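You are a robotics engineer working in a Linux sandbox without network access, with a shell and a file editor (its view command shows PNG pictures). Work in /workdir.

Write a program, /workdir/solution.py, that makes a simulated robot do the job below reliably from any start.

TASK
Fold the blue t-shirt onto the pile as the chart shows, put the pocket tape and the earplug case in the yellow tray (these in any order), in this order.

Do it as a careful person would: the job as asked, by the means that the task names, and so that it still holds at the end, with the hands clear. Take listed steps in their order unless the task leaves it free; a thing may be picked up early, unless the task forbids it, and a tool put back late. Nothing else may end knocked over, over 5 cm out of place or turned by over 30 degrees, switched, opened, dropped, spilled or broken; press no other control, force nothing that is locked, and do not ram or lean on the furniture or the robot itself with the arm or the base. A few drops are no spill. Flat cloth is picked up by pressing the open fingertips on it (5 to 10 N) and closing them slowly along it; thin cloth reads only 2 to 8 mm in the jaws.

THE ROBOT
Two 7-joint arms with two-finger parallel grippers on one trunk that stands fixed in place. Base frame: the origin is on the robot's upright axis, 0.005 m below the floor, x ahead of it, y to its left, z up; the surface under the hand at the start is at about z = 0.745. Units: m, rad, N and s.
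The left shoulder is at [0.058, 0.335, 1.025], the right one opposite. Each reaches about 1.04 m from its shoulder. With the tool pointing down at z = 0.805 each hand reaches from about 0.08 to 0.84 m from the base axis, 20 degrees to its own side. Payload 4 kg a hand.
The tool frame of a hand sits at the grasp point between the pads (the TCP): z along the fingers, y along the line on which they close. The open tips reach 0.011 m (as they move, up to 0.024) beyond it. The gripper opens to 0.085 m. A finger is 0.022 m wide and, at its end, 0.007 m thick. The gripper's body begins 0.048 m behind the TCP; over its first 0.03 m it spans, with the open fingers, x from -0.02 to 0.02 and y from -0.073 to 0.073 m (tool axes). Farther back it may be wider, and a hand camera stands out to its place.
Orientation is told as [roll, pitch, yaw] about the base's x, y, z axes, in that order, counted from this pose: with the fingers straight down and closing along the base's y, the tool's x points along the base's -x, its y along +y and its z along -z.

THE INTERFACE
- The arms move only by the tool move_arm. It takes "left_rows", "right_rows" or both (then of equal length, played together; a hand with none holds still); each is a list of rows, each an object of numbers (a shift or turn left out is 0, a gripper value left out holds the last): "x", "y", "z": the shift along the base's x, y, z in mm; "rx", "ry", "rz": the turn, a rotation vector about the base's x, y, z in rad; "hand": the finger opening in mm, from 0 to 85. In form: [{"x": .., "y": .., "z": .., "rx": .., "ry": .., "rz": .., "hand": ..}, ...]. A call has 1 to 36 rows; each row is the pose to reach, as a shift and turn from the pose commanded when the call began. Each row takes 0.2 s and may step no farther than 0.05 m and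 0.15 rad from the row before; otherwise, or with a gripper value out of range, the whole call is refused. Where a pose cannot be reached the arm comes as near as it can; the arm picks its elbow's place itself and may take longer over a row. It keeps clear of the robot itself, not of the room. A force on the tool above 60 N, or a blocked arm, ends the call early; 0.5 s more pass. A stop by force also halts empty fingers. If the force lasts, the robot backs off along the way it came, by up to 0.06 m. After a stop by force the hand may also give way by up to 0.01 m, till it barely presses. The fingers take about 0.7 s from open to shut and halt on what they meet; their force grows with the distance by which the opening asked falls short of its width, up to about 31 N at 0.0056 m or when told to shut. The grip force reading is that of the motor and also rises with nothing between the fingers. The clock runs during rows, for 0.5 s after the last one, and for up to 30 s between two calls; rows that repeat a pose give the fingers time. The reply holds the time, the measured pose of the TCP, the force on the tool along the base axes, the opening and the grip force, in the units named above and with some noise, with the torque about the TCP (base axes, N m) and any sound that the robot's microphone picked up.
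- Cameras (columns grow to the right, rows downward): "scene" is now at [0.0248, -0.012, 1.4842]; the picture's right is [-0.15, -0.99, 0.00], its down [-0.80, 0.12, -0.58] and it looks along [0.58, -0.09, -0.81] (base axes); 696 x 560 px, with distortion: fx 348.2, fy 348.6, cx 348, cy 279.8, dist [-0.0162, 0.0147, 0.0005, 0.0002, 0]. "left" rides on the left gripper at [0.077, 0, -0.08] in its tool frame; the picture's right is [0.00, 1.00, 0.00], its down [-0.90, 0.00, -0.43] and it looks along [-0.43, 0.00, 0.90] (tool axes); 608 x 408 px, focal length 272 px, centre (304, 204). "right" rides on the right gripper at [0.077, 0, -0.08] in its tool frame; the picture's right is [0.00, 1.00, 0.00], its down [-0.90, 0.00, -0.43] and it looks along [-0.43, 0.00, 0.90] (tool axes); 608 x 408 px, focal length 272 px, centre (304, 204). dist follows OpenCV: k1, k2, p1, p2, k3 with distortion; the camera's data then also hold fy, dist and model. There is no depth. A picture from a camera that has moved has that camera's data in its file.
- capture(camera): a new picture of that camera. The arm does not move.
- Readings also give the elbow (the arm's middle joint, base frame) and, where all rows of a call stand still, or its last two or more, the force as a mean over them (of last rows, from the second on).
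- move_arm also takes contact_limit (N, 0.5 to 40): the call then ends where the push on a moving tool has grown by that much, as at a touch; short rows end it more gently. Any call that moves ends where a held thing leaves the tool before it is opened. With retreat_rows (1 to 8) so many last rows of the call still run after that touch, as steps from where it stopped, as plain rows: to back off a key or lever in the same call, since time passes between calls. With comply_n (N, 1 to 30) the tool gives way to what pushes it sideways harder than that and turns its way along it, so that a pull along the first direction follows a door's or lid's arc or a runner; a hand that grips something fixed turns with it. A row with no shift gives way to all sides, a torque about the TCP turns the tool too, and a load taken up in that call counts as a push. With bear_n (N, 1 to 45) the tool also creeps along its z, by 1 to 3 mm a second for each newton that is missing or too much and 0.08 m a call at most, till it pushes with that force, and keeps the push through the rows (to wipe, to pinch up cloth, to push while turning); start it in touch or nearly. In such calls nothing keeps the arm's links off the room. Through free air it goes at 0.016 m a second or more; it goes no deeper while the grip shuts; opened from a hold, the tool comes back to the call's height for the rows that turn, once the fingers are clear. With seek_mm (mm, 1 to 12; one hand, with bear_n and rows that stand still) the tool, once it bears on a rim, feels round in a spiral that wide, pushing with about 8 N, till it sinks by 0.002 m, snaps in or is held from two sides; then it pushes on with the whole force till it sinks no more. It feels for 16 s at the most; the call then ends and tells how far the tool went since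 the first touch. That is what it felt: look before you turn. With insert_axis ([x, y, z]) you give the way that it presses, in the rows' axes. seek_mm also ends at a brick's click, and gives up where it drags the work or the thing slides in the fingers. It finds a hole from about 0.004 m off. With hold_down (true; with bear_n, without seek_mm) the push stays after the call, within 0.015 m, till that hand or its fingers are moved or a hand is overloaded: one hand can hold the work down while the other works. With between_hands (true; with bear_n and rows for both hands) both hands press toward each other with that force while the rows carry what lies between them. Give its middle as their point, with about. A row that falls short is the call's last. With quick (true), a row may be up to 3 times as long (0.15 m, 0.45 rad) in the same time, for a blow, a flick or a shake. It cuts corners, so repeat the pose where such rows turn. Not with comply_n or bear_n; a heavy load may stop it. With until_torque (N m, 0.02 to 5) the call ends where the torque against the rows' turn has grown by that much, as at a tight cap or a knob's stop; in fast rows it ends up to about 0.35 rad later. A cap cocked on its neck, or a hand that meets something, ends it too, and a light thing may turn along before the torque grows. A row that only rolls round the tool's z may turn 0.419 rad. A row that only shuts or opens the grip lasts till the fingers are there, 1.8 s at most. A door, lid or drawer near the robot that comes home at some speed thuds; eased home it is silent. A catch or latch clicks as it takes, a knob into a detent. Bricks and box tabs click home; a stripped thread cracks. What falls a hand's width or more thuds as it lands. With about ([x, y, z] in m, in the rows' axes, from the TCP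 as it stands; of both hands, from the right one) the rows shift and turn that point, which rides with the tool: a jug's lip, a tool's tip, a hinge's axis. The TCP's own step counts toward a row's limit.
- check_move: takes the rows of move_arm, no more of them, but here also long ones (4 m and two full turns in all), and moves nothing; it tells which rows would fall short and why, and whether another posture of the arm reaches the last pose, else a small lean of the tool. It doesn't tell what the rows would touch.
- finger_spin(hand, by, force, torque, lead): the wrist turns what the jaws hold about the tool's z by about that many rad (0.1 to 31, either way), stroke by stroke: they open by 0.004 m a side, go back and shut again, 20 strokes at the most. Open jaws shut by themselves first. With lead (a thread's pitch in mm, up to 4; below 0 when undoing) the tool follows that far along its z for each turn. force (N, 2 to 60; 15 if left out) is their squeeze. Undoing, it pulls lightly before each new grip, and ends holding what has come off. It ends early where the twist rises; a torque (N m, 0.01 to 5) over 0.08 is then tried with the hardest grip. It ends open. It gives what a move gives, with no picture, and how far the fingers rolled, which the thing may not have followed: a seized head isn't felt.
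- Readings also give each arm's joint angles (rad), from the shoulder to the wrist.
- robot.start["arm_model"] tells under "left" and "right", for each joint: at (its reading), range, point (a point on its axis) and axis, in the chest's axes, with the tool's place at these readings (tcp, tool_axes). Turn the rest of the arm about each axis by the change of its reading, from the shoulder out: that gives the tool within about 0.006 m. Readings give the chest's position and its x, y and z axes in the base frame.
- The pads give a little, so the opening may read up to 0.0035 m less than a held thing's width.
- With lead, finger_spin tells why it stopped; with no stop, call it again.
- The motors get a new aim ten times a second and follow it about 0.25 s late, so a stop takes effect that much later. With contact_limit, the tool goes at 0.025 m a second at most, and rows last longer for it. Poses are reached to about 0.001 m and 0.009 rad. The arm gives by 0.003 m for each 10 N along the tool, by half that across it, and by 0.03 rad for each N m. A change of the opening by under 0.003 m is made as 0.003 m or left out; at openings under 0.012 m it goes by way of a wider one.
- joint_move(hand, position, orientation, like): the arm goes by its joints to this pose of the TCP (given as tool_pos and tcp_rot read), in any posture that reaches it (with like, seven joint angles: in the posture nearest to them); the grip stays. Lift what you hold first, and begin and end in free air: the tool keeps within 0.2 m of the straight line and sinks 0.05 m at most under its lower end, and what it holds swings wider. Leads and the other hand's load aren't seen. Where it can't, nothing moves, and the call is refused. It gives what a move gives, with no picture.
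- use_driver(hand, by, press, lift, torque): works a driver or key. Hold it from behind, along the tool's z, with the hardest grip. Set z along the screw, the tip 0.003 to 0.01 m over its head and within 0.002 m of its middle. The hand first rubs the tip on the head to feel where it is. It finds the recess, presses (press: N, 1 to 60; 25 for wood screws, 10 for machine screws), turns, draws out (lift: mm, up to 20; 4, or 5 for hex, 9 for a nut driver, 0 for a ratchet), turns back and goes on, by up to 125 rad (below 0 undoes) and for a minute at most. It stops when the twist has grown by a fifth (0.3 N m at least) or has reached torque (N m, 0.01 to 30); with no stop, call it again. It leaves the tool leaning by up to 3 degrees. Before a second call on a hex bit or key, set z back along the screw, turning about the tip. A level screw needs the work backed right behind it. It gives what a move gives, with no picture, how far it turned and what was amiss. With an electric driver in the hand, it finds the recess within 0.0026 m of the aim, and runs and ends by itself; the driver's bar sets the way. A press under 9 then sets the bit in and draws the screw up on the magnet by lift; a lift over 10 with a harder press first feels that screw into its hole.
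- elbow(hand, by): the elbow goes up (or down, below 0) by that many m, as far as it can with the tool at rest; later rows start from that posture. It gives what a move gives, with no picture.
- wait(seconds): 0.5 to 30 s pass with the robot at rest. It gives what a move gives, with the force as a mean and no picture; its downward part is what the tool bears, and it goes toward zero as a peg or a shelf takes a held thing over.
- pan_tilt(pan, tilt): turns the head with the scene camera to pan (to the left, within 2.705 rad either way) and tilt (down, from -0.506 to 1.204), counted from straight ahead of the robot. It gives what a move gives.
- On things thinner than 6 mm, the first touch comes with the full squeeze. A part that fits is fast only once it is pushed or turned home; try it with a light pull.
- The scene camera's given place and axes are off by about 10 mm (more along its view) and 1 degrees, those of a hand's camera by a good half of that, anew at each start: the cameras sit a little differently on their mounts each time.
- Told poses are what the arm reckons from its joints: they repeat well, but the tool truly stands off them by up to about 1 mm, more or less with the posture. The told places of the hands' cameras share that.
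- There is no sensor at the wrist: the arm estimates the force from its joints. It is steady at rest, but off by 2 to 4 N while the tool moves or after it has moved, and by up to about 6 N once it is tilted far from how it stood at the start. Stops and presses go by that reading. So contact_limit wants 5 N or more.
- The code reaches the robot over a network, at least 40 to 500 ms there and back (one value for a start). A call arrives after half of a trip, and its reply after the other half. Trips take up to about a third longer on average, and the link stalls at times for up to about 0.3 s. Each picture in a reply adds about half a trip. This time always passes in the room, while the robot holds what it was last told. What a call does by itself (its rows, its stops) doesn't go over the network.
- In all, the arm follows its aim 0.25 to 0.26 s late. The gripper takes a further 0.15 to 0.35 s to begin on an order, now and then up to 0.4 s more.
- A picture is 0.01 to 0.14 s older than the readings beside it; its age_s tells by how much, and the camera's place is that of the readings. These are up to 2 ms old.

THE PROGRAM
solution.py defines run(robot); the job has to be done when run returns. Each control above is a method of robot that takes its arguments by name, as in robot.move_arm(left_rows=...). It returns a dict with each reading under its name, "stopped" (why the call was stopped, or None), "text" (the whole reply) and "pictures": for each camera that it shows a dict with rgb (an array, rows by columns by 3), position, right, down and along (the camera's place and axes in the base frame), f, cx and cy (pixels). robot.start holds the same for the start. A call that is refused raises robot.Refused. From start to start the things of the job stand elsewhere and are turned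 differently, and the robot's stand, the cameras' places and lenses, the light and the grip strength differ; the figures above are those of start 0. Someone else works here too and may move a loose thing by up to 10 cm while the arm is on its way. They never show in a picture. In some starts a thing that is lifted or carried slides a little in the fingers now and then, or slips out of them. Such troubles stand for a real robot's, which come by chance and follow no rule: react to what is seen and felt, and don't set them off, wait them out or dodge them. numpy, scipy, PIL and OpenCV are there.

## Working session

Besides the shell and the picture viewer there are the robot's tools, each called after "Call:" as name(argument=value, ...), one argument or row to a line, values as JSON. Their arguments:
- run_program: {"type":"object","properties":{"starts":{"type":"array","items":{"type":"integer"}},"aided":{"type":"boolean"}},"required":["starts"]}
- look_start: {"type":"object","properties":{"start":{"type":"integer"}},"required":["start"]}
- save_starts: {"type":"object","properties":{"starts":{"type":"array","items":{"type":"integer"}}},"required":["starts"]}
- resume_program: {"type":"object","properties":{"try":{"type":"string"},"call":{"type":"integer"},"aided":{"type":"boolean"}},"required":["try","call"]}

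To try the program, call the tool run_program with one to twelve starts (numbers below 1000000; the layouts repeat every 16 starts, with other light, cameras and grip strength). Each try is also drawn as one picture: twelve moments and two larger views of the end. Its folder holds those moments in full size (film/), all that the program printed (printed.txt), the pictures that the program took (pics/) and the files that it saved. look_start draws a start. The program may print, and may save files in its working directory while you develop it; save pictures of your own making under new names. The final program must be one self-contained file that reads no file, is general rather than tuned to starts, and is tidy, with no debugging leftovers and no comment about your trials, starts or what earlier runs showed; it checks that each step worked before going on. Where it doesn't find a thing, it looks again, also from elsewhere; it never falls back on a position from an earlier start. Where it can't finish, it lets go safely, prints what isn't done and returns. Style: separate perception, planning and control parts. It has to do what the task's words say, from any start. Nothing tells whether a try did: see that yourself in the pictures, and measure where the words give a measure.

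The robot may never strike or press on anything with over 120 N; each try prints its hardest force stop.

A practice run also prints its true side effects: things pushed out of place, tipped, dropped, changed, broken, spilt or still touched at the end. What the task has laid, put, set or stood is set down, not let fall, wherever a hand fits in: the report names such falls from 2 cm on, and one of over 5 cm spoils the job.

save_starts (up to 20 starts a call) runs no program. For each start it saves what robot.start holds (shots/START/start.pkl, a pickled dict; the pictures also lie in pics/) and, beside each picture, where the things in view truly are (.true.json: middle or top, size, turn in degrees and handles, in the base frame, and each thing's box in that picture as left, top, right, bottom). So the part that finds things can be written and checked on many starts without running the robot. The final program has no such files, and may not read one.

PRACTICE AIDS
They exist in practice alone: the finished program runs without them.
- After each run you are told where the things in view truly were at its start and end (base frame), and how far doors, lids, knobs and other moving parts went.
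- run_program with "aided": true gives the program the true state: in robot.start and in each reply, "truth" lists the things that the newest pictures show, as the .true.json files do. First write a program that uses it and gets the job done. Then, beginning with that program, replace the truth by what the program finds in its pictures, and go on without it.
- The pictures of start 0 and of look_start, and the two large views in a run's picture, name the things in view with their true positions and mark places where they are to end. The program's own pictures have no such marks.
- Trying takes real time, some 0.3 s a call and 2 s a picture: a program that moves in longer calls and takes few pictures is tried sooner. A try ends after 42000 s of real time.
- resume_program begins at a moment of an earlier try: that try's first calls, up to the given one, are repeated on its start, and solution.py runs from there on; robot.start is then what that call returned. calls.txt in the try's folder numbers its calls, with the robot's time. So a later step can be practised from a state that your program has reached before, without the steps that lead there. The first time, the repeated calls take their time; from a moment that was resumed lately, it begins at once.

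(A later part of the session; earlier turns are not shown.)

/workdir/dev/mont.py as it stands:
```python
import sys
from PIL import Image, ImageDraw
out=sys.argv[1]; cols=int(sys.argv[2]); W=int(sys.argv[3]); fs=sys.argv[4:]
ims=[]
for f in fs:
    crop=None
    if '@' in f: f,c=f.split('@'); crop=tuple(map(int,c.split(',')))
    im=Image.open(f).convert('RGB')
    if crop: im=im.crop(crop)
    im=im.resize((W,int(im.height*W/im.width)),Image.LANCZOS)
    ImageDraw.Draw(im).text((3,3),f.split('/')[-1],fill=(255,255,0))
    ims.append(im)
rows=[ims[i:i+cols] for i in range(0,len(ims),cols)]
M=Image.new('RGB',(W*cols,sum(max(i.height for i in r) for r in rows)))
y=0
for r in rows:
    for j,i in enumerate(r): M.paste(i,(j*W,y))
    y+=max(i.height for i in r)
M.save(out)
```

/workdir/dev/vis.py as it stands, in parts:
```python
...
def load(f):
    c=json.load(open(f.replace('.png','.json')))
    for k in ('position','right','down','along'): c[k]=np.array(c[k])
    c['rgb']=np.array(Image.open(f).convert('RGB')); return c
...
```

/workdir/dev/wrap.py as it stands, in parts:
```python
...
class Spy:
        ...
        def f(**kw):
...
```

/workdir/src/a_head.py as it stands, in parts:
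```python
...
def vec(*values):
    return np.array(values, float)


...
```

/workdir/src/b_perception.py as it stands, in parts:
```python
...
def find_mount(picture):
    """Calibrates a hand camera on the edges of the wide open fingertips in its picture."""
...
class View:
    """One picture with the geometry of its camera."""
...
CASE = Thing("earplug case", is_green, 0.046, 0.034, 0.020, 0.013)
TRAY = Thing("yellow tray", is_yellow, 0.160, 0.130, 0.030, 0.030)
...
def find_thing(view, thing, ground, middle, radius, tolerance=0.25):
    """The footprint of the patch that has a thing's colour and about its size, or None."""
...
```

```bash
cd /workdir && ls runs/058_start116/pics/*.png | tail -32 | xargs -n1 basename | tr '\n' ' '; python3 dev/mont.py /tmp/a.png 5 400 $(ls runs/058_start116/pics/*.png | tail -30); tail -70 runs/058_start116/calls.txt | tr '\n' ';'; cat src/b_*.py src/e_*.py
```

```text
189_right.png 210_right.png 213_right.png 220_right.png 227_right.png 233_right.png 237_left.png 239_left.png 241_left.png 250_left.png 252_left.png 254_left.png 256_left.png 259_left.png 267_left.png 269_left.png 271_left.png 273_left.png 276_left.png 282_left.png 284_left.png 286_left.png 289_left.png 292_left.png 295_left.png 298_left.png 301_left.png 304_left.png 307_left.png 311_left.png 314_left.png 317_left.png 207 457.1 s move_arm;208 458.1 s move_arm;209 460.8 s move_arm;210 460.9 s capture;211 462.1 s move_arm;212 462.3 s capture;213 465.0 s move_arm;214 465.2 s capture;215 466.4 s move_arm;216 466.6 s capture;217 470.2 s move_arm;218 471.4 s move_arm;219 471.6 s capture;220 474.8 s move_arm;221 476.4 s move_arm;222 480.1 s move_arm;223 482.8 s move_arm;224 484.4 s move_arm;225 486.6 s move_arm;226 486.8 s capture;227 487.9 s move_arm;228 488.1 s capture;229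 490.3 s move_arm;230 490.5 s capture;231 491.8 s move_arm;232 492.0 s capture;233 495.7 s move_arm;234 497.0 s move_arm;235 497.2 s capture;236 500.4 s move_arm;237 501.9 s move_arm;238 505.5 s move_arm;239 507.1 s move_arm;240 509.1 s move_arm;241 509.2 s capture;242 510.4 s move_arm;243 510.6 s capture;244 512.0 s move_arm;245 512.1 s capture;246 513.5 s move_arm;247 513.7 s capture;248 516.1 s move_arm;249 517.3 s move_arm;250 517.5 s capture;251 520.1 s move_arm;252 522.5 s move_arm;253 522.6 s capture;254 525.0 s move_arm;255 526.2 s move_arm;256 526.4 s capture;257 528.9 s move_arm;258 531.4 s move_arm;259 531.6 s capture;260 533.9 s move_arm;261 535.2 s move_arm;262 535.4 s capture;263 537.9 s move_arm;264 540.3 s move_arm;265 540.5 s capture;266 543.0 s move_arm;267 544.3 s move_arm;268 544.5 s capture;269 547.0 s move_arm;270 548.7 s move_arm;271 548.9 s capture;272 550.4 s move_arm;273 551.7 s move_arm;274 551.9 s capture;275 554.6 s move_arm;276 558.3 s move_arm;# ======================================================================================
# Perception: from pictures to outlines and places in the base frame
# ======================================================================================

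WORK_MIDDLE, WORK_RADIUS = vec(0.7, -0.25), 0.8
CAMERA_IN_TOOL = vec(0.077, 0.0, -0.08)
CAMERA_AXES_IN_TOOL = np.array([[0, 1, 0], [-0.9021, 0, -0.4316], [-0.4316, 0, 0.9021]])


@dataclass
class Mount:
    """How a hand camera sits off its told place, and the pixels of the open fingertips."""
    shift: np.ndarray
    roll: float
    tips: np.ndarray


def match_edges(image, edges, search):
    """The shift in pixels that best lays some straight edges on those of an image."""
    slope_x, slope_y = cv2.Sobel(image, -1, 1, 0), cv2.Sobel(image, -1, 0, 1)
    score, zoom = 0, 4
    for edge in edges:
        normal = left_of(unit(edge[-1] - edge[0]))
        slope = (slope_x * normal[0] + slope_y * normal[1]).astype(np.float32)
        patches = [cv2.getRectSubPix(slope, (2 * search + 1,) * 2, p.tolist()) for p in edge]
        score = score + np.log(np.linalg.norm(np.mean(patches, axis=0), axis=-1) + 0.05)
    score = cv2.resize(score, None, fx=zoom, fy=zoom, interpolation=cv2.INTER_CUBIC)
    row, column = np.unravel_index(score.argmax(), score.shape)
    return (vec(column, row) + 0.5) / zoom - 0.5 - search


def find_mount(picture):
    """Calibrates a hand camera on the edges of the wide open fingertips in its picture."""
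    face, inner, outer, tip = 0.010, 0.0425, 0.0505, 0.0097
    ends = [((face, inner + 0.001, tip), (face, outer - 0.001, tip)),
            ((face - 0.001, inner, tip), (face - 0.013, inner, tip)),
            ((face, outer, tip - 0.001), (face, outer, tip - 0.010)),
            ((-face, inner, tip - 0.003), (-face, inner, tip - 0.020))]
    edges = np.array([[np.linspace(a, b, 12) * vec(1, side, 1) for a, b in ends] for side in (-1, 1)])

    def pixels(points, error):
        ray = (points - CAMERA_IN_TOOL - error[:3]) @ CAMERA_AXES_IN_TOOL.T @ turn(UP * error[3])
        return ray[..., :2] / ray[..., 2:] * picture["f"] + vec(picture["cx"], picture["cy"]) - 0.5

    middles, error = edges.mean(axis=(1, 2)), np.zeros(4)
    for blur, search in ((2.5, 45), (1.5, 20), (1.0, 5)):
        image = cv2.GaussianBlur(np.log(picture["rgb"].astype(np.float32) + 12), (0, 0), blur)
        found = pixels(middles, error) + [match_edges(image, finger, search) for finger in pixels(edges, error)]
        error = least_squares(lambda e: (pixels(middles, e) - found).ravel(), error).x
    return Mount(error[:3], error[3], pixels(edges[:, 0, 0], error))


class View:
    """One picture with the geometry of its camera."""

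    def __init__(self, picture, mount=None):
        self.rgb = cv2.GaussianBlur(picture["rgb"].astype(np.float32), (0, 0), 0.6)
        self.place = vec(*picture["position"])
        self.axes = np.array([picture["right"], picture["down"], picture["along"]], float)
        self.focal = vec(picture["f"], picture.get("fy", picture["f"]))
        self.centre = vec(picture["cx"], picture["cy"]) - 0.5
        self.distortion = picture.get("dist", np.zeros(5))
        self.mount = mount
        if mount:
            self.place = self.place + self.axes.T @ CAMERA_AXES_IN_TOOL @ mount.shift
            self.axes = turn(UP * mount.roll).T @ self.axes

    def colours(self, points):
        """The colours at a grid of points, and which of the points are in sight."""
        ray = (points - self.place) @ self.axes.T
        depth = np.maximum(ray[..., 2], 0.01)
        x, y = np.clip(ray[..., 0] / depth, -2, 2), np.clip(ray[..., 1] / depth, -2, 2)
        k1, k2, p1, p2, k3 = self.distortion
        r2 = x * x + y * y
        gain = 1 + r2 * (k1 + r2 * (k2 + r2 * k3))
        u = (x * gain + 2 * p1 * x * y + p2 * (r2 + 2 * x * x)) * self.focal[0] + self.centre[0]
        v = (y * gain + 2 * p2 * x * y + p1 * (r2 + 2 * y * y)) * self.focal[1] + self.centre[1]
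        rows, columns = self.rgb.shape[:2]
        seen = (ray[..., 2] > 0.01) & (u > 0) & (u < columns - 1) & (v > 0) & (v < rows - 1)
        if self.mount:
            (u1, v1), (u2, v2) = self.mount.tips
            seen &= (v < min(v1, v2) - 6) | ((u > u1 + 15) & (u < u2 - 15))
        return cv2.remap(self.rgb, u.astype(np.float32), v.astype(np.float32), cv2.INTER_LINEAR), seen


def excess(first, second):
    return (first - second) / (first + second + 12)


def is_blue(r, g, b):
    return (excess(b, r) > 0.17) & (excess(b, g) > 0.07)


def is_red(r, g, b):
    return (excess(r, g) > 0.27) & (excess(g, b) < 0.25)


def is_green(r, g, b):
    return (excess(g, r) > 0.17) & (excess(g, b) > 0.07)


def is_yellow(r, g, b):
    return (excess(g, b) > 0.25) & (excess(r, g) > -0.03)


def find_outlines(views, colour, height, middle, radius, cell):
    """Outlines of the patches of a colour on a level plane, largest first.

    Each cell of the plane is taken from the view that sees it most steeply."""
    steps = np.arange(-radius, radius, cell)
    grid = at_height(np.stack(np.meshgrid(steps, steps), axis=-1) + middle, height)
    mask, best = np.zeros(grid.shape[:2], bool), np.zeros(grid.shape[:2])
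    for view in views:
        rgb, seen = view.colours(grid)
        steepness = seen * (view.place[2] - height) / np.linalg.norm(grid - view.place, axis=-1)
        mask = np.where(steepness > best, colour(*np.moveaxis(rgb, -1, 0)), mask)
        best = np.maximum(best, steepness)
    mask = cv2.medianBlur(mask.astype(np.uint8), 3)
    contours = cv2.findContours(mask, cv2.RETR_EXTERNAL, cv2.CHAIN_APPROX_NONE)[0]
    return sorted((c[:, 0] * cell - radius + middle for c in contours if len(c) > 8), key=area, reverse=True)


def in_sight(views, points, height):
    """Whether each of the points shows in at least one of the views."""
    return np.any([view.colours(at_height(points[None], height))[1] for view in views], axis=0).all()


def area(outline):
    return cv2.contourArea(outline.astype(np.float32))


def centroid(outline):
    moments = cv2.moments((outline * 1000).astype(np.float32))
    return vec(moments["m10"], moments["m01"]) / moments["m00"] / 1000


def distance_to(outline, point):
    """How far a point lies outside an outline; below zero inside."""
    return -cv2.pointPolygonTest(outline.astype(np.float32), point.tolist(), True)


def hull(*point_sets):
    return cv2.convexHull(np.vstack(point_sets).astype(np.float32))[:, 0].astype(float)


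def farthest(outline, direction):
    """The point where an outline reaches farthest in a direction."""
    reach = outline @ unit(direction)
    return outline[reach > reach.max() - 0.001].mean(axis=0)


def corner_near(outline, place, direction, within):
    """The corner of an outline that points in a direction and lies near a place, or None."""
    near = outline[np.linalg.norm(outline - place, axis=1) < within]
    return farthest(near, direction) if len(near) >= 20 else None


def square_directions(outline):
    """The four directions along which most of an outline runs."""
    cell = np.median(np.abs(np.diff(outline, axis=0)).max(axis=1))
    chords = np.roll(outline, int(0.08 / cell), axis=0) - outline
    angles = np.arctan2(chords[:, 1], chords[:, 0])
    trials = np.arange(0, np.pi / 2, 0.002)
    votes = np.exp(-0.5 * (wrap(angles - trials[:, None], np.pi / 2) / 0.05) ** 2).sum(axis=1)
    return [toward(trials[votes.argmax()] + k * np.pi / 2) for k in range(4)]


class Garment:
    """The outline of a flat or folded shirt; `up` points to its collar, `right` across it."""

    def __init__(self, outline, collar_side=None):
        self.outline = outline
        directions = square_directions(outline)
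        if collar_side is None:
            self.up = -max(directions, key=self.straight_length)
        else:
            self.up = max(directions, key=lambda d: d @ collar_side)
        self.right = -left_of(self.up)
        along = outline @ self.up
        self.top = along.max()
        self.bottom = np.median(along[along < along.min() + 0.03])
        self.length = self.top - self.bottom
        self.sides = self.sides_between(self.bottom + 0.03, self.bottom + 0.28)
        self.width = self.sides[1] - self.sides[0]

    def straight_length(self, direction):
        """How much of the outline lies along its very end in this direction."""
        reach = self.outline @ direction
        return np.mean(reach > np.percentile(reach, 99) - 0.008)

    def sides_between(self, low, high):
        """Where the two side edges run in a stretch of the length."""
        along, across = self.outline @ self.up, self.outline @ self.right
        bands = [across[np.abs(along - at) < 0.005] for at in np.arange(low, high, 0.01)]
        return np.median([(band.min(), band.max()) for band in bands if len(band)], axis=0)

    def point(self, along, across):
        return self.up * along + self.right * across

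    def edge(self, along, across):
        """How far the shirt reaches in one of its four directions."""
        return {(1, 0): self.top, (-1, 0): -self.bottom, (0, 1): self.sides[1], (0, -1): -self.sides[0]}[along, across]

    def shoulders(self):
        """Where along the shirt the two corners beside the collar lie."""
        return np.mean([farthest(self.outline, self.point(0.7, side)) for side in (-1, 1)], axis=0) @ self.up

    def neck(self):
        """Where across the shirt the middle between the two points of the collar lies."""
        points = [farthest(self.outline, self.up + side * 0.25 * self.right) for side in (-1, 1)]
        return np.mean(points, axis=0) @ self.right

    def collar(self):
        return self.point(self.top, self.neck())

    def middle(self):
        return self.point((self.top + self.bottom) / 2, self.sides.mean())

    def bottom_middle(self):
        return self.point(self.bottom, self.sides.mean())


def find_flat_shirt(view, ground):
    """The blue patch that is as large as a spread shirt, or None."""
    outlines = find_outlines([view], is_blue, ground, WORK_MIDDLE, WORK_RADIUS, 0.004)
    return Garment(outlines[0]) if outlines and area(outlines[0]) > 0.2 else None


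def find_pile_middle(view, height, shirt):
    """The middle of a broad blue patch beside the shirt, or None."""
    for outline in find_outlines([view], is_blue, height, WORK_MIDDLE, WORK_RADIUS, 0.004):
        if area(outline) > 0.03 and box_around(outline).width > 0.14:
            if distance_to(shirt.outline, centroid(outline)) > 0.03:
                return centroid(outline)
    return None


def find_print(view, garment, height):
    """The middle of the print, which is not blue, on top of a folded shirt; None if it shows none."""
    along, across = np.meshgrid(np.linspace(-0.14, 0.12, 130), np.linspace(-0.1, 0.1, 100))
    points = garment.middle() + garment.point(along[..., None], across[..., None])
    printed = ~is_blue(*np.moveaxis(view.colours(at_height(points, height))[0], -1, 0))
    return points[printed].mean(axis=0) if printed.mean() > 0.05 else None


def overhang(stack, pile):
    """How far the outline of a pile has grown on its worst side."""
    sides = np.column_stack([pile.up, -pile.up, pile.right, -pile.right])
    return np.max(np.percentile(stack.outline @ sides, 97, axis=0) - np.percentile(pile.outline @ sides, 97, axis=0))


@dataclass
class Box:
    """The footprint of a rigid thing; `along` is the direction of its longer side."""
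    middle: np.ndarray
    along: np.ndarray
    length: float
    width: float

    def corners(self):
        a, b = self.along * self.length / 2, left_of(self.along) * self.width / 2
        return self.middle + np.array([a + b, a - b, -a - b, b - a])


def box_around(outline):
    middle, (a, b), degrees = cv2.minAreaRect((outline * 1000).astype(np.float32))
    along = toward(np.radians(degrees if a > b else degrees + 90))
    return Box(vec(*middle) / 1000, along, max(a, b) / 1000, min(a, b) / 1000)


@dataclass(frozen=True)
class Thing:
    name: str
    colour: object
    length: float
    width: float
    height: float
    outline_height: float


TAPE = Thing("pocket tape", is_red, 0.055, 0.050, 0.026, 0.017)
CASE = Thing("earplug case", is_green, 0.046, 0.034, 0.020, 0.013)
TRAY = Thing("yellow tray", is_yellow, 0.160, 0.130, 0.030, 0.030)
TRAY_WALL, TRAY_FLOOR = 0.005, 0.004


def find_thing(view, thing, ground, middle, radius, tolerance=0.25):
    """The footprint of the patch that has a thing's colour and about its size, or None."""
    outlines = find_outlines([view], thing.colour, ground + thing.outline_height, middle, radius, radius / 250)
    for box in map(box_around, outlines):
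        if max(abs(box.length / thing.length - 1), abs(box.width / thing.width - 1)) < tolerance:
            return box
    return None


def lies_in_tray(box, tray):
    return all(distance_to(tray.corners(), corner) < 0.002 for corner in box.corners())


def find_table_edge(view, height, start, outward, span=0.09, search=0.35):
    """The point where the bright top ends, going outward from a point on it."""
    steps, offsets = np.arange(0, search, 0.002), np.linspace(-span, span, 40)
    drops = []
    for skew in np.arange(-0.15, 0.15, 0.01):
        line = offsets[:, None] * (left_of(outward) + skew * outward)
        rgb, seen = view.colours(at_height(start + steps[:, None, None] * outward + line, height))
        slope = ndimage.gaussian_filter1d(np.log(rgb[..., 0] + 10), 1.5, axis=0, order=1)
        drops.append(np.percentile(-slope * ndimage.minimum_filter1d(seen, 13, axis=0), 25, axis=1))
    drops = np.max(drops, axis=0)
    if drops.max() < 0.03:
        return None
    first = np.argmax(drops > max(0.03, 0.3 * drops.max()))
    return start + outward * steps[first + drops[first:first + 6].argmax()]


@dataclass
class Table:
    """The near left corner of the top, and the directions away from the robot and to its left."""
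    corner: np.ndarray
    away: np.ndarray
    left: np.ndarray

    def from_front(self, points):
        return (points - self.corner) @ self.away

    def from_left(self, points):
        return (self.corner - points) @ self.left

    def point(self, from_front, from_left):
        return self.corner + self.away * from_front - self.left * from_left


def find_front_edge(view, height, shirt):
    """The point of the table's front edge that lies below a view, or None."""
    return find_table_edge(view, height, shirt.point(view.place[:2] @ shirt.up, shirt.sides[0] - 0.02), -shirt.right)


def find_table(left_view, right_view, height, shirt):
    """The table from two views above its front edge, or None."""
    front, other = (find_front_edge(view, height, shirt) for view in (left_view, right_view))
    if front is None or other is None:
        return None
    left = unit(front - other)
    away = -left_of(left)
    side = find_table_edge(left_view, height, front + away * 0.11 + left * (shirt.top + 0.05 - front @ shirt.up), left)
    return None if side is None else Table(front + left * ((side - front) @ left), away, left)


# ======================================================================================
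# Looking about: where to hold the cameras, and what is known of the table
# ======================================================================================

PILE_GUESS = 0.04


class Scene:
    """The latest knowledge of the table and of the things on it."""

    def __init__(self, arms):
        self.arms = arms
        self.ground = NOMINAL_GROUND
        self.table = self.shirt = self.pile = self.pile_top = self.pile_print = None
        self.boxes = {}

    def look(self, height, lean, **places):
        """Views from the named hands, each with its camera this high over its place."""
        self.arms.travel({h: viewing_pose(at_height(xy, self.ground + height), lean) for h, xy in places.items()})
        return [self.arms.view(hand) for hand in places]

    def wide_views(self):
        """Views of the table from one place after another."""
        for hand in HANDS:
            yield from self.look(0.48, 0.4, **{hand: self.arms.reach[hand].shoulder[:2] + vec(0.45, -0.1)})
        self.arms.rest(*HANDS)
        for pan in (0.3, -0.6, -0.15):
            self.arms.turn_head(pan)
            yield self.arms.view("scene")

    def search(self, name, find, views=()):
        """What `find` makes of the first view that shows it; after the given views it takes new ones."""
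        for view in chain(views, self.wide_views()):
            found = find(view)
            if found is not None:
                return found
        raise Unfinished(f"the {name} is not to be seen")

    def survey(self):
        """Finds the shirt, the table, the pile and the small things, and feels the two heights."""
        arms = self.arms
        for hand in HANDS:
            arms.swing_to(hand, arms.reach[hand].rest_pose())
        overview = arms.view("scene")
        rough = self.search("spread shirt", lambda view: find_flat_shirt(view, self.ground), [overview])
        if rough.up[1] < 0.7:
            raise Unfinished("the shirt does not lie with its collar to the left")
        self.feel_ground(rough)
        views = self.measure_table_and_shirt(rough)

        self.pile_top = self.ground + PILE_GUESS
        middle = self.search("pile", lambda view: find_pile_middle(view, self.pile_top, self.shirt), views[1:])
        pile = self.measure_pile(middle)
        self.pile_top = arms.feel_surface("right", pile.middle() - pile.up * 0.06, self.pile_top + 0.01)
        self.measure_pile(pile.middle())
        arms.rest("right")
        for thing in (TAPE, CASE, TRAY):
            self.locate(thing, [views[0], overview])

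    def feel_ground(self, rough):
        """Touches the bare table between its front edge and the shirt's body."""
        for height, along in ((0.4, 0.2), (0.47, 0.1), (0.33, 0.25)):
            view, = self.look(height, 0.2, right=rough.point(rough.bottom + along, rough.sides[0] - 0.075))
            edge = find_front_edge(view, self.ground, rough)
            if edge is not None:
                self.ground = self.arms.feel_surface("right", edge + rough.right * 0.06, self.ground)
                return
        raise Unfinished("the table's edge is not to be seen")

    def measure_table_and_shirt(self, rough):
        """Measures both from four views; gives the two that were taken over the front edge."""
        middle = rough.middle()
        ends = {"left": middle + rough.up * 0.24, "right": middle - rough.up * 0.22}
        for height, back in ((0.46, 0.3), (0.5, 0.36), (0.42, 0.25)):
            near = self.look(height, 0.3, **{h: ends[h] - vec(back, 0) for h in HANDS})
            far = self.look(0.44, 0.75, **{h: ends[h] - vec(0.04, 0) for h in HANDS})
            self.shirt = Garment(self.cloth_outline(near + far, self.ground + PLY, middle))
            self.table = find_table(*near, self.ground, self.shirt)
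            if self.table:
                return near
        raise Unfinished("the table's corner is not to be seen")

    def cloth_outline(self, views, height, inside, radius=0.6, cell=0.002):
        """The outline of the cloth at or nearest to a point."""
        outlines = [o for o in find_outlines(views, is_blue, height, inside, radius, cell) if area(o) > 0.002]
        if not outlines:
            raise Unfinished("there is no cloth where it should lie")
        return min(outlines, key=lambda outline: distance_to(outline, inside))

    def measure_shirt(self, middle, plies):
        """Measures the shirt from above, and also from farther out if it reaches out of sight."""
        up, height, views = self.shirt.up, self.ground + plies * PLY * 0.7, []
        for lean in (0.3, 0.7):
            views += self.look(0.46, lean, left=middle + up * 0.2, right=middle - up * 0.2 - vec(0.04, 0))
            self.shirt = Garment(self.cloth_outline(views, height, middle), up)
            if in_sight(views, self.shirt.outline + vec(0.01, 0), height):
                break
        return self.shirt

    def measure_pile(self, middle, plies=0):
        """The outline and the print of the pile, with so many plies of the shirt on it."""
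        views = self.look(0.5, 0.4, right=middle - vec(0.05, 0))
        outline = self.cloth_outline(views, self.pile_top + (plies - 2) * PLY, middle, 0.35, 0.0015)
        self.pile = Garment(outline, self.pile.up if self.pile else self.table.away)
        self.pile_print = find_print(views[0], self.pile, self.pile_top + 1.5 * plies * PLY)
        return self.pile

    def close_outline(self, hand, place, plies):
        """The cloth's outline round a place, as the hand that hovers there sees it."""
        return self.cloth_outline([self.arms.view(hand)], self.ground + plies * PLY * 0.7, place, 0.12, 0.0007)

    def refit(self, hand, bite):
        return bite.fitted(self.close_outline(hand, (bite.anchor + bite.corner) / 2, bite.plies), 0.05)

    def locate(self, thing, views=()):
        """Looks at a thing from above, and searches for it if it is not where it was."""
        def find_roughly(view):
            return find_thing(view, thing, self.ground, self.table.point(0.35, 0.3), 0.45, tolerance=0.6)
        for tolerance in (0.25, 0.25, 0.6, 0.6):
            guess = self.boxes.pop(thing, None) or self.search(thing.name, find_roughly, views)
            view, = self.look(0.3, 0.2, left=guess.middle)
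            box, views = find_thing(view, thing, self.ground, guess.middle, 0.25, tolerance), ()
            if box:
                self.boxes[thing] = box
                if np.linalg.norm(box.middle - guess.middle) < 0.05:
                    return box
        raise Unfinished(f"the {thing.name} is not to be seen")

    def footprints(self, without):
        return [box.corners() for thing, box in self.boxes.items() if thing != without]

    def lane(self):
        """From how far to how far behind the front edge the folded shirt is to lie."""
        front = max(0.015, 0.355 - self.table.point(0, 0.7)[0])
        return front, front + self.pile.width
```

View /tmp/a.png

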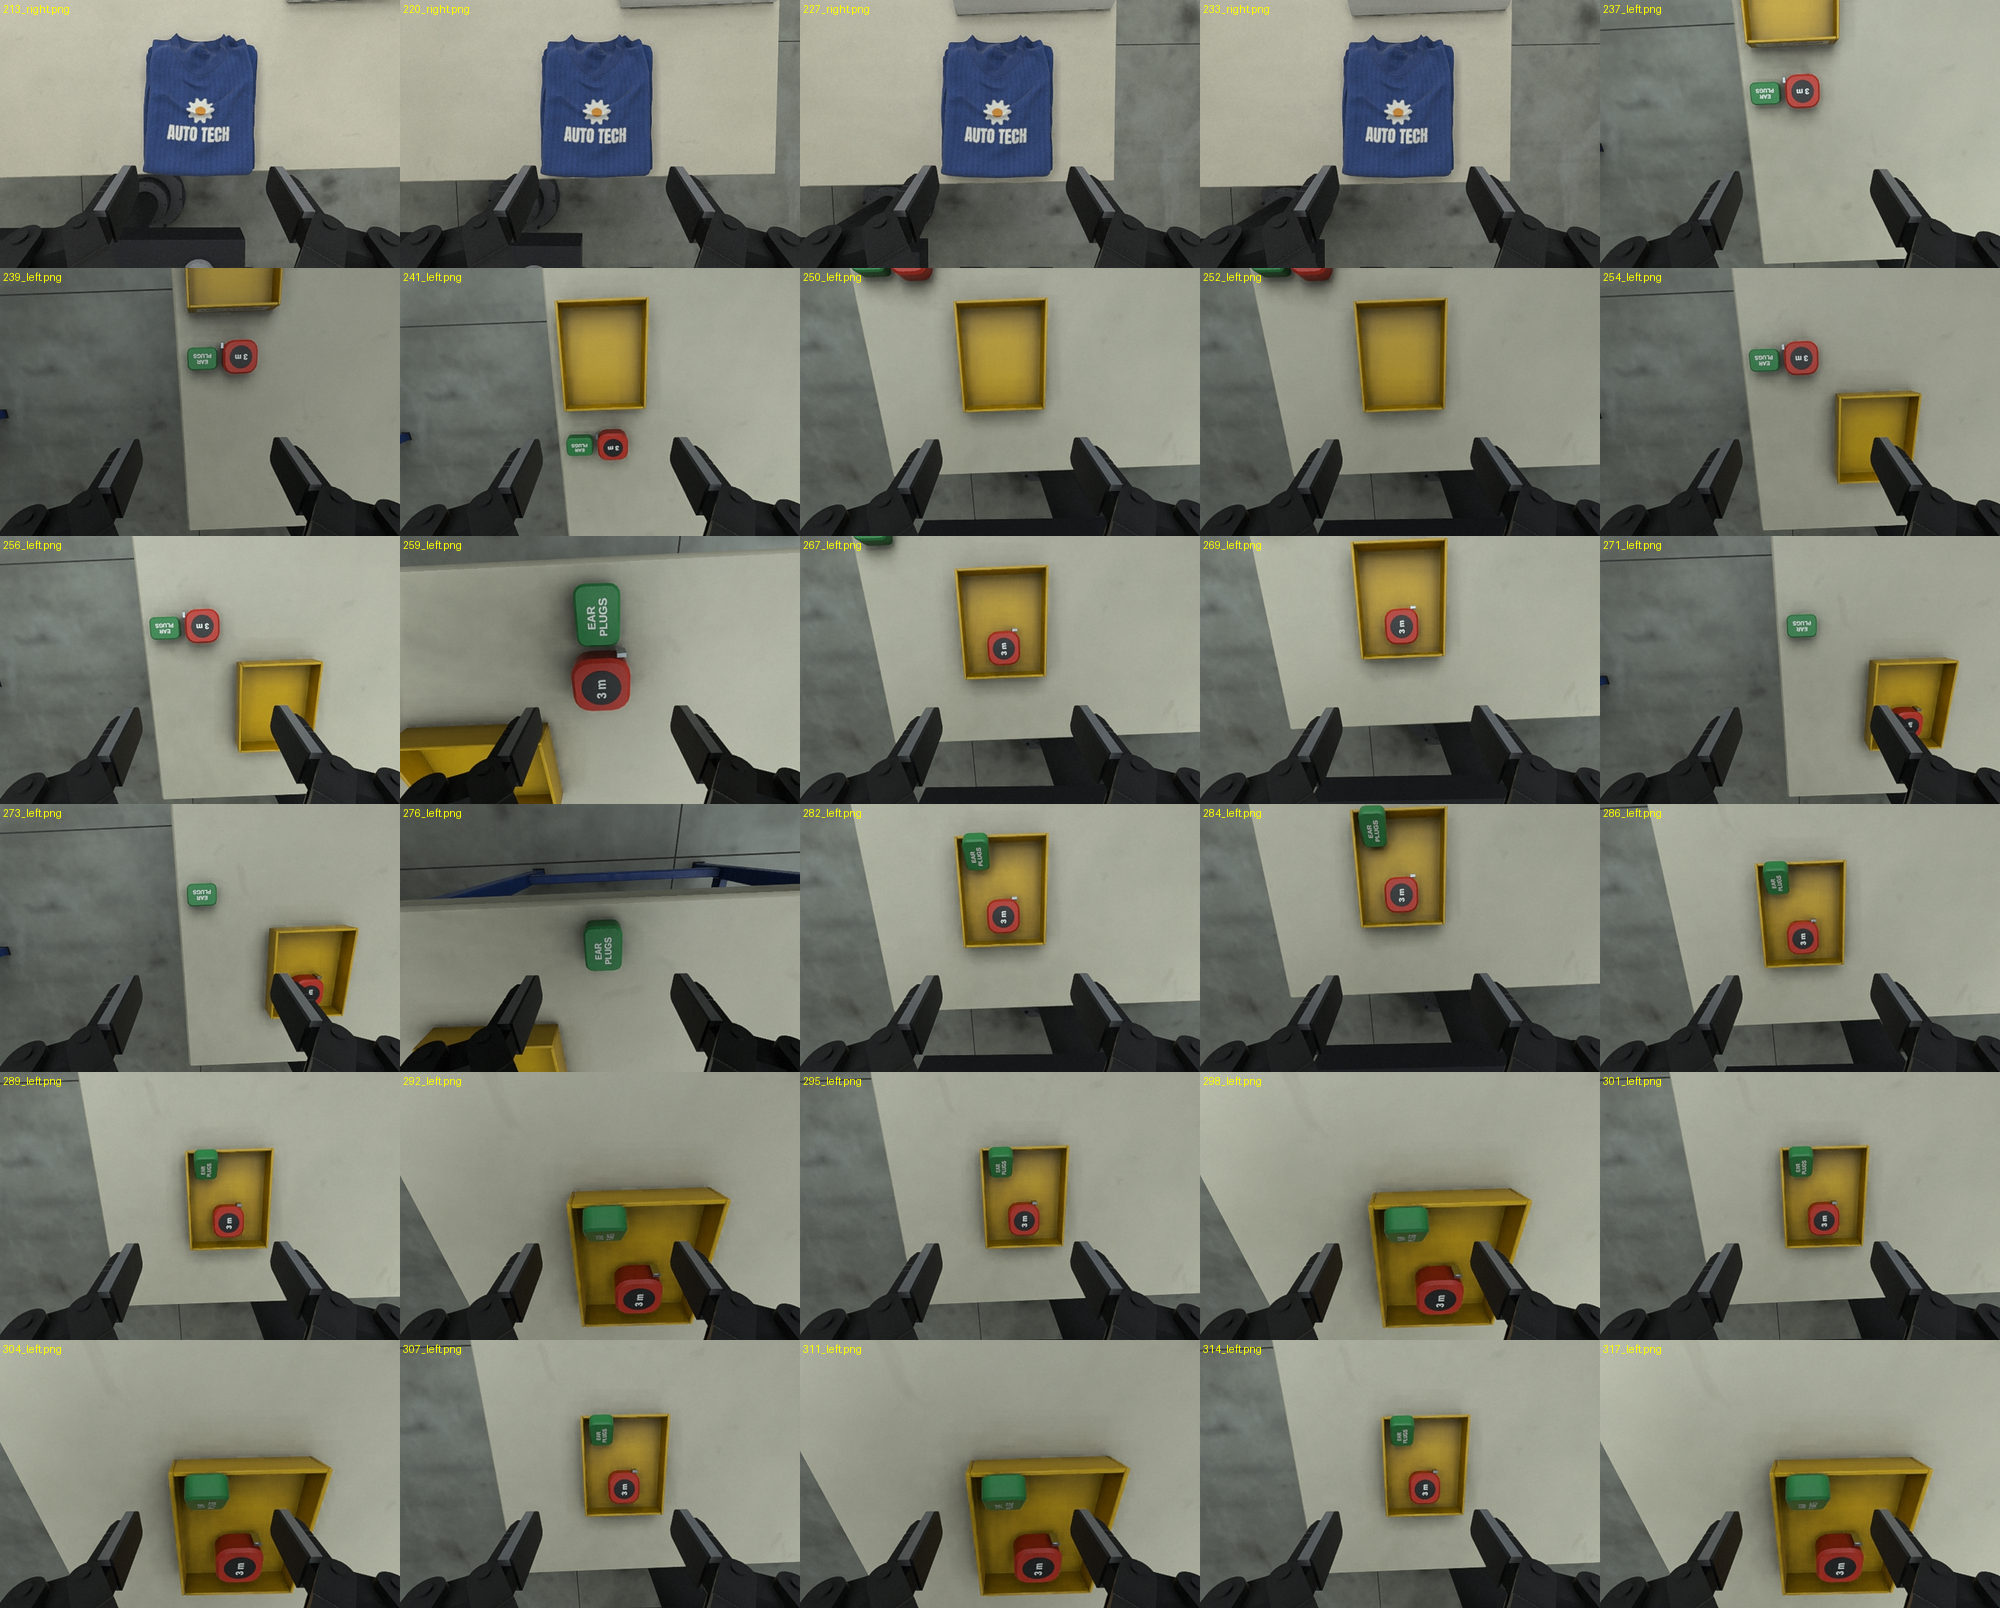

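```bash
cd /workdir && cat dev/build.py dev/lib.py && ls dev && cat > /tmp/t.py <<'E'
exec(open('/workdir/dev/lib.py').read())
def pic(f):
    p=json.load(open(f[:-4]+'.json')); p['rgb']=np.array(Image.open(f).convert('RGB')); return p
d='/workdir/runs/058_start116/pics/'
m=find_mount(pic(d+'000_left.png'))
for n in (286,289,292,295,298):
    v=View(pic(d+f'{n}_left.png'),m)
    print(n,find_thing(v,CASE,0.739,vec(0.61,0.3),0.1,0.6))
print(find_thing(View(pic(d+'282_left.png'),m),TRAY,0.739,vec(0.55,0.27),0.25))
E
python3 /tmp/t.py; python3 dev/final.py 058
```

```text
"""build.py final | dev FIRST LAST [state.pkl,state.pkl|-] [hook.py ...]   (FIRST is taken from the state's name if one is given)"""
import sys,glob,base64,zlib,re
src=''.join(open(f).read() for f in sorted(glob.glob('/workdir/src/*.py')))
if sys.argv[1]=='dev':
    st=[]
    if len(sys.argv)>4 and sys.argv[4]!='-':
        for f in sys.argv[4].split(','):
            f,=glob.glob(f); print(f)
            st.append((int(re.search(r'state(\d+)',f)[1]),base64.b64encode(zlib.compress(open(f,'rb').read())).decode()))
    src+=open('/workdir/dev/wrap.py').read()+f'\nFIRST,LAST={sys.argv[2]},{sys.argv[3]}\nSTATE={st!r}\n'
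    for f in sys.argv[5:]: src+=open(f).read()
compile(src,'solution.py','exec'); open('/workdir/solution.py','w').write(src)
import sys,glob,types,pickle,json,os,re
from PIL import Image
_m=types.ModuleType('sol'); sys.modules['sol']=_m
exec(''.join(open(f).read() for f in sorted(glob.glob('/workdir/src/*.py'))),_m.__dict__)
exec('class Job: pass',_m.__dict__)
globals().update({k:v for k,v in _m.__dict__.items() if not k.startswith('__')})
np.set_printoptions(precision=3,suppress=True,linewidth=170)
def state(run,i=None):
    fs=sorted(glob.glob(f'/workdir/runs/{run}/state{i or "*"}_*.pkl'),key=lambda f:int(re.search(r'state(\d+)',f)[1]))
    return pickle.load(open(fs[-1],'rb'))
def view(run,n,job):
    f=glob.glob(f'/workdir/runs/{run}/v{n:03d}_*.jpg')[0]; p=pickle.load(open(f'/workdir/runs/{run}/v{n:03d}.pkl','rb'))
    p['rgb']=np.array(Image.open(f)); return View(p,job.arms.mount.get(f[:-4].split('_')[-1]))
def topview(v,z,mid,r,cell=0.001,lines=()):
    s=np.arange(r,-r,-cell); g=at_height(np.stack(np.meshgrid(s,s,indexing='ij'),-1)+mid,z)
    im=v.colours(g)[0].astype(np.uint8).copy()
    for pts,col in lines: cv2.polylines(im,[np.round(((mid+r-pts)/cell)[:,::-1]).astype(np.int32)],True,col,1)
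    return im
def save(ims,cols,f='/tmp/a.png'):
    while len(ims)%cols: ims.append(ims[0]*0)
    Image.fromarray(np.vstack([np.hstack(ims[i:i+cols]) for i in range(0,len(ims),cols)])).save(f)
def sweep(views,mid,z0,r=0.22,cell=0.0012,lo=-0.01,hi=0.065,dz=0.0015,win=15):
    s=np.arange(r,-r,-cell); xy=np.stack(np.meshgrid(s,s,indexing='ij'),-1)+mid
    zs=np.arange(lo,hi,dz); costs=[]
    for z in zs:
        g=at_height(xy,z0+z); L=[];W=[]
        for v in views:
            c,seen=v.colours(g); l=np.log(c.sum(-1)+20); L.append(np.clip(l-cv2.GaussianBlur(l,(0,0),4),-0.06,0.06)); W.append(seen.astype(np.float32))
        L=np.array(L);W=np.array(W); n=W.sum(0); m=(L*W).sum(0)/np.maximum(n,1)
        costs.append(cv2.GaussianBlur((((L-m)**2)*W).sum(0)+1e-5,(0,0),win/2.5)/cv2.GaussianBlur((L*L*W).sum(0)*np.maximum(n-1,0)/np.maximum(n,1)+1e-5,(0,0),win/2.5))
    H=zs[np.argmin(costs,0)]
    rgb=views[0].colours(np.dstack([xy,z0+H]))[0]
    return H,rgb,np.min(costs,0)
def heat(H,rgb,txt=''):
    im=cv2.applyColorMap(np.clip(H/0.05*255,0,255).astype(np.uint8),cv2.COLORMAP_TURBO)[...,::-1].copy()
    blue=is_blue(*np.moveaxis(rgb,-1,0)); im[~blue]=0
    inner=ndimage.binary_erosion(ndimage.binary_fill_holes(blue),iterations=6)
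    cv2.putText(im,txt+' med %.0f p99 %.0f'%(np.median(H[inner])*1e3,np.percentile(H[inner],99)*1e3),(3,15),0,0.5,(255,255,255))
    return im
def scans(run,job):
    out=[]
    for m in re.finditer(r'SCAN (\d+) \[\s*(\S+)\s+(\S+?)\s*\] (\S+)',open(f'/workdir/runs/{run}/log.txt').read()):
        vs=[view(run,int(f.split('/v')[-1][:3]),job) for f in sorted(glob.glob(f'/workdir/runs/{run}/v*_h{m[1]}_*.jpg'))]
        mid=vec(float(m[2]),float(m[3])); H,rgb,c=sweep(vs,mid,float(m[4])); out.append((topview(vs[0],float(m[4])+0.02,mid,0.22,0.0012),heat(H,rgb,run[4:]+' '+m[1])))
    return out
base.py
build.py
bundle.py
clear.py
collar.py
common.py
drag.py
e1.py
e2.py
e3.py
ext.py
final.py
flap.py
geo.py
h_film.py
h_flap.py
h_g2.py
h_grip.py
h_hang.py
h_peek.py
h_rel.py
h_rel2.py
h_scan.py
h_v.py
h_var.py
h_x.py
hemc.py
kin.py
lg.py
lib.py
mont.py
pinches.py
prepost.py
rep.py
skew.py
skew2.py
stack.py
stage.py
sub.py
tips.py
v.sh
vis.py
w4.py
whole.py
wrap.py
286 Box(middle=array([0.614, 0.308]), along=array([1.   , 0.016]), length=0.04807117462158203, width=0.03818859100341797)
289 Box(middle=array([0.612, 0.304]), along=array([-1.,  0.]), length=0.0455999755859375, width=0.037600006103515625)
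292 Box(middle=array([0.608, 0.304]), along=array([-0.024,  1.   ]), length=0.04170247268676758, width=0.029296503067016602)
295 Box(middle=array([0.613, 0.304]), along=array([-1.,  0.]), length=0.046, width=0.03719998168945313)
298 Box(middle=array([0.608, 0.303]), along=array([-0.033,  0.999]), length=0.04133705520629883, width=0.02935700225830078)
Box(middle=array([0.553, 0.268]), along=array([1.   , 0.022]), length=0.15960504150390625, width=0.12905702209472655)
058_start112 pile 0.348 0.269 stack 0.356 0.265 end 0.354 0.265 grow [-7 16 -6 -2] print [-3 -5] home 3 mm 2 deg 
058_start113 pile 0.350 0.270 stack 0.352 0.274 end 0.353 0.274 grow [-3  5 -4  4] print [ 6 -2] home 7 mm 1 deg 
058_start114 pile 0.349 0.268 stack 0.362 0.285 end 0.362 0.285 grow [10 -3  9  1] print [17 11] home 3 mm 1 deg 
058_start115 pile 0.352 0.270 stack 0.357 0.278 end 0.359 0.278 grow [ 6 -4 -1 -2] print [18  8] home 4 mm 2 deg 
058_start116 pile 0.352 0.271 stack 0.354 0.279 end 0.353 0.278 grow [-6  7 -5 11] print [ 0 -9] home 10 mm -1 deg Not done: putting the tape and the case in the tray: the earplug case could not be gripped.
058_start117 pile 0.353 0.270 stack 0.358 0.282 end 0.356 0.282 grow [ 3 -1  8  3] print [13 12] home 15 mm 4 deg 
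058_start118 pile 0.352 0.270 stack 0.363 0.277 end 0.361 0.277 grow [-3 12  6 -2] print [7 7] home 7 mm 5 deg 
058_start119 pile 0.352 0.270 stack 0.362 0.275 end 0.362 0.275 grow [ 5  4  2 -5] print [10  7] home 8 mm 1 deg 
058_start120 pile 0.350 0.269 stack 0.358 0.274 end 0.359 0.275 grow [ 5 -3  0 -3] print [14  8] home 6 mm 3 deg 
058_start121 pile 0.355 0.273 stack 0.361 0.274 end 0.362 0.273 grow [ 1  5 -5  2] print [13 -2] home 4 mm 0 deg 
058_start122 pile 0.350 0.270 stack 0.354 0.275 end 0.355 0.275 grow [ 3  1 -4  4] print [10  0] home 10 mm 1 deg 
058_start127 pile 0.351 0.270 stack 0.362 0.283 end 0.363 0.282 grow [-2 10 -5 11] print [ 6 -4] home 17 mm 2 deg 
```

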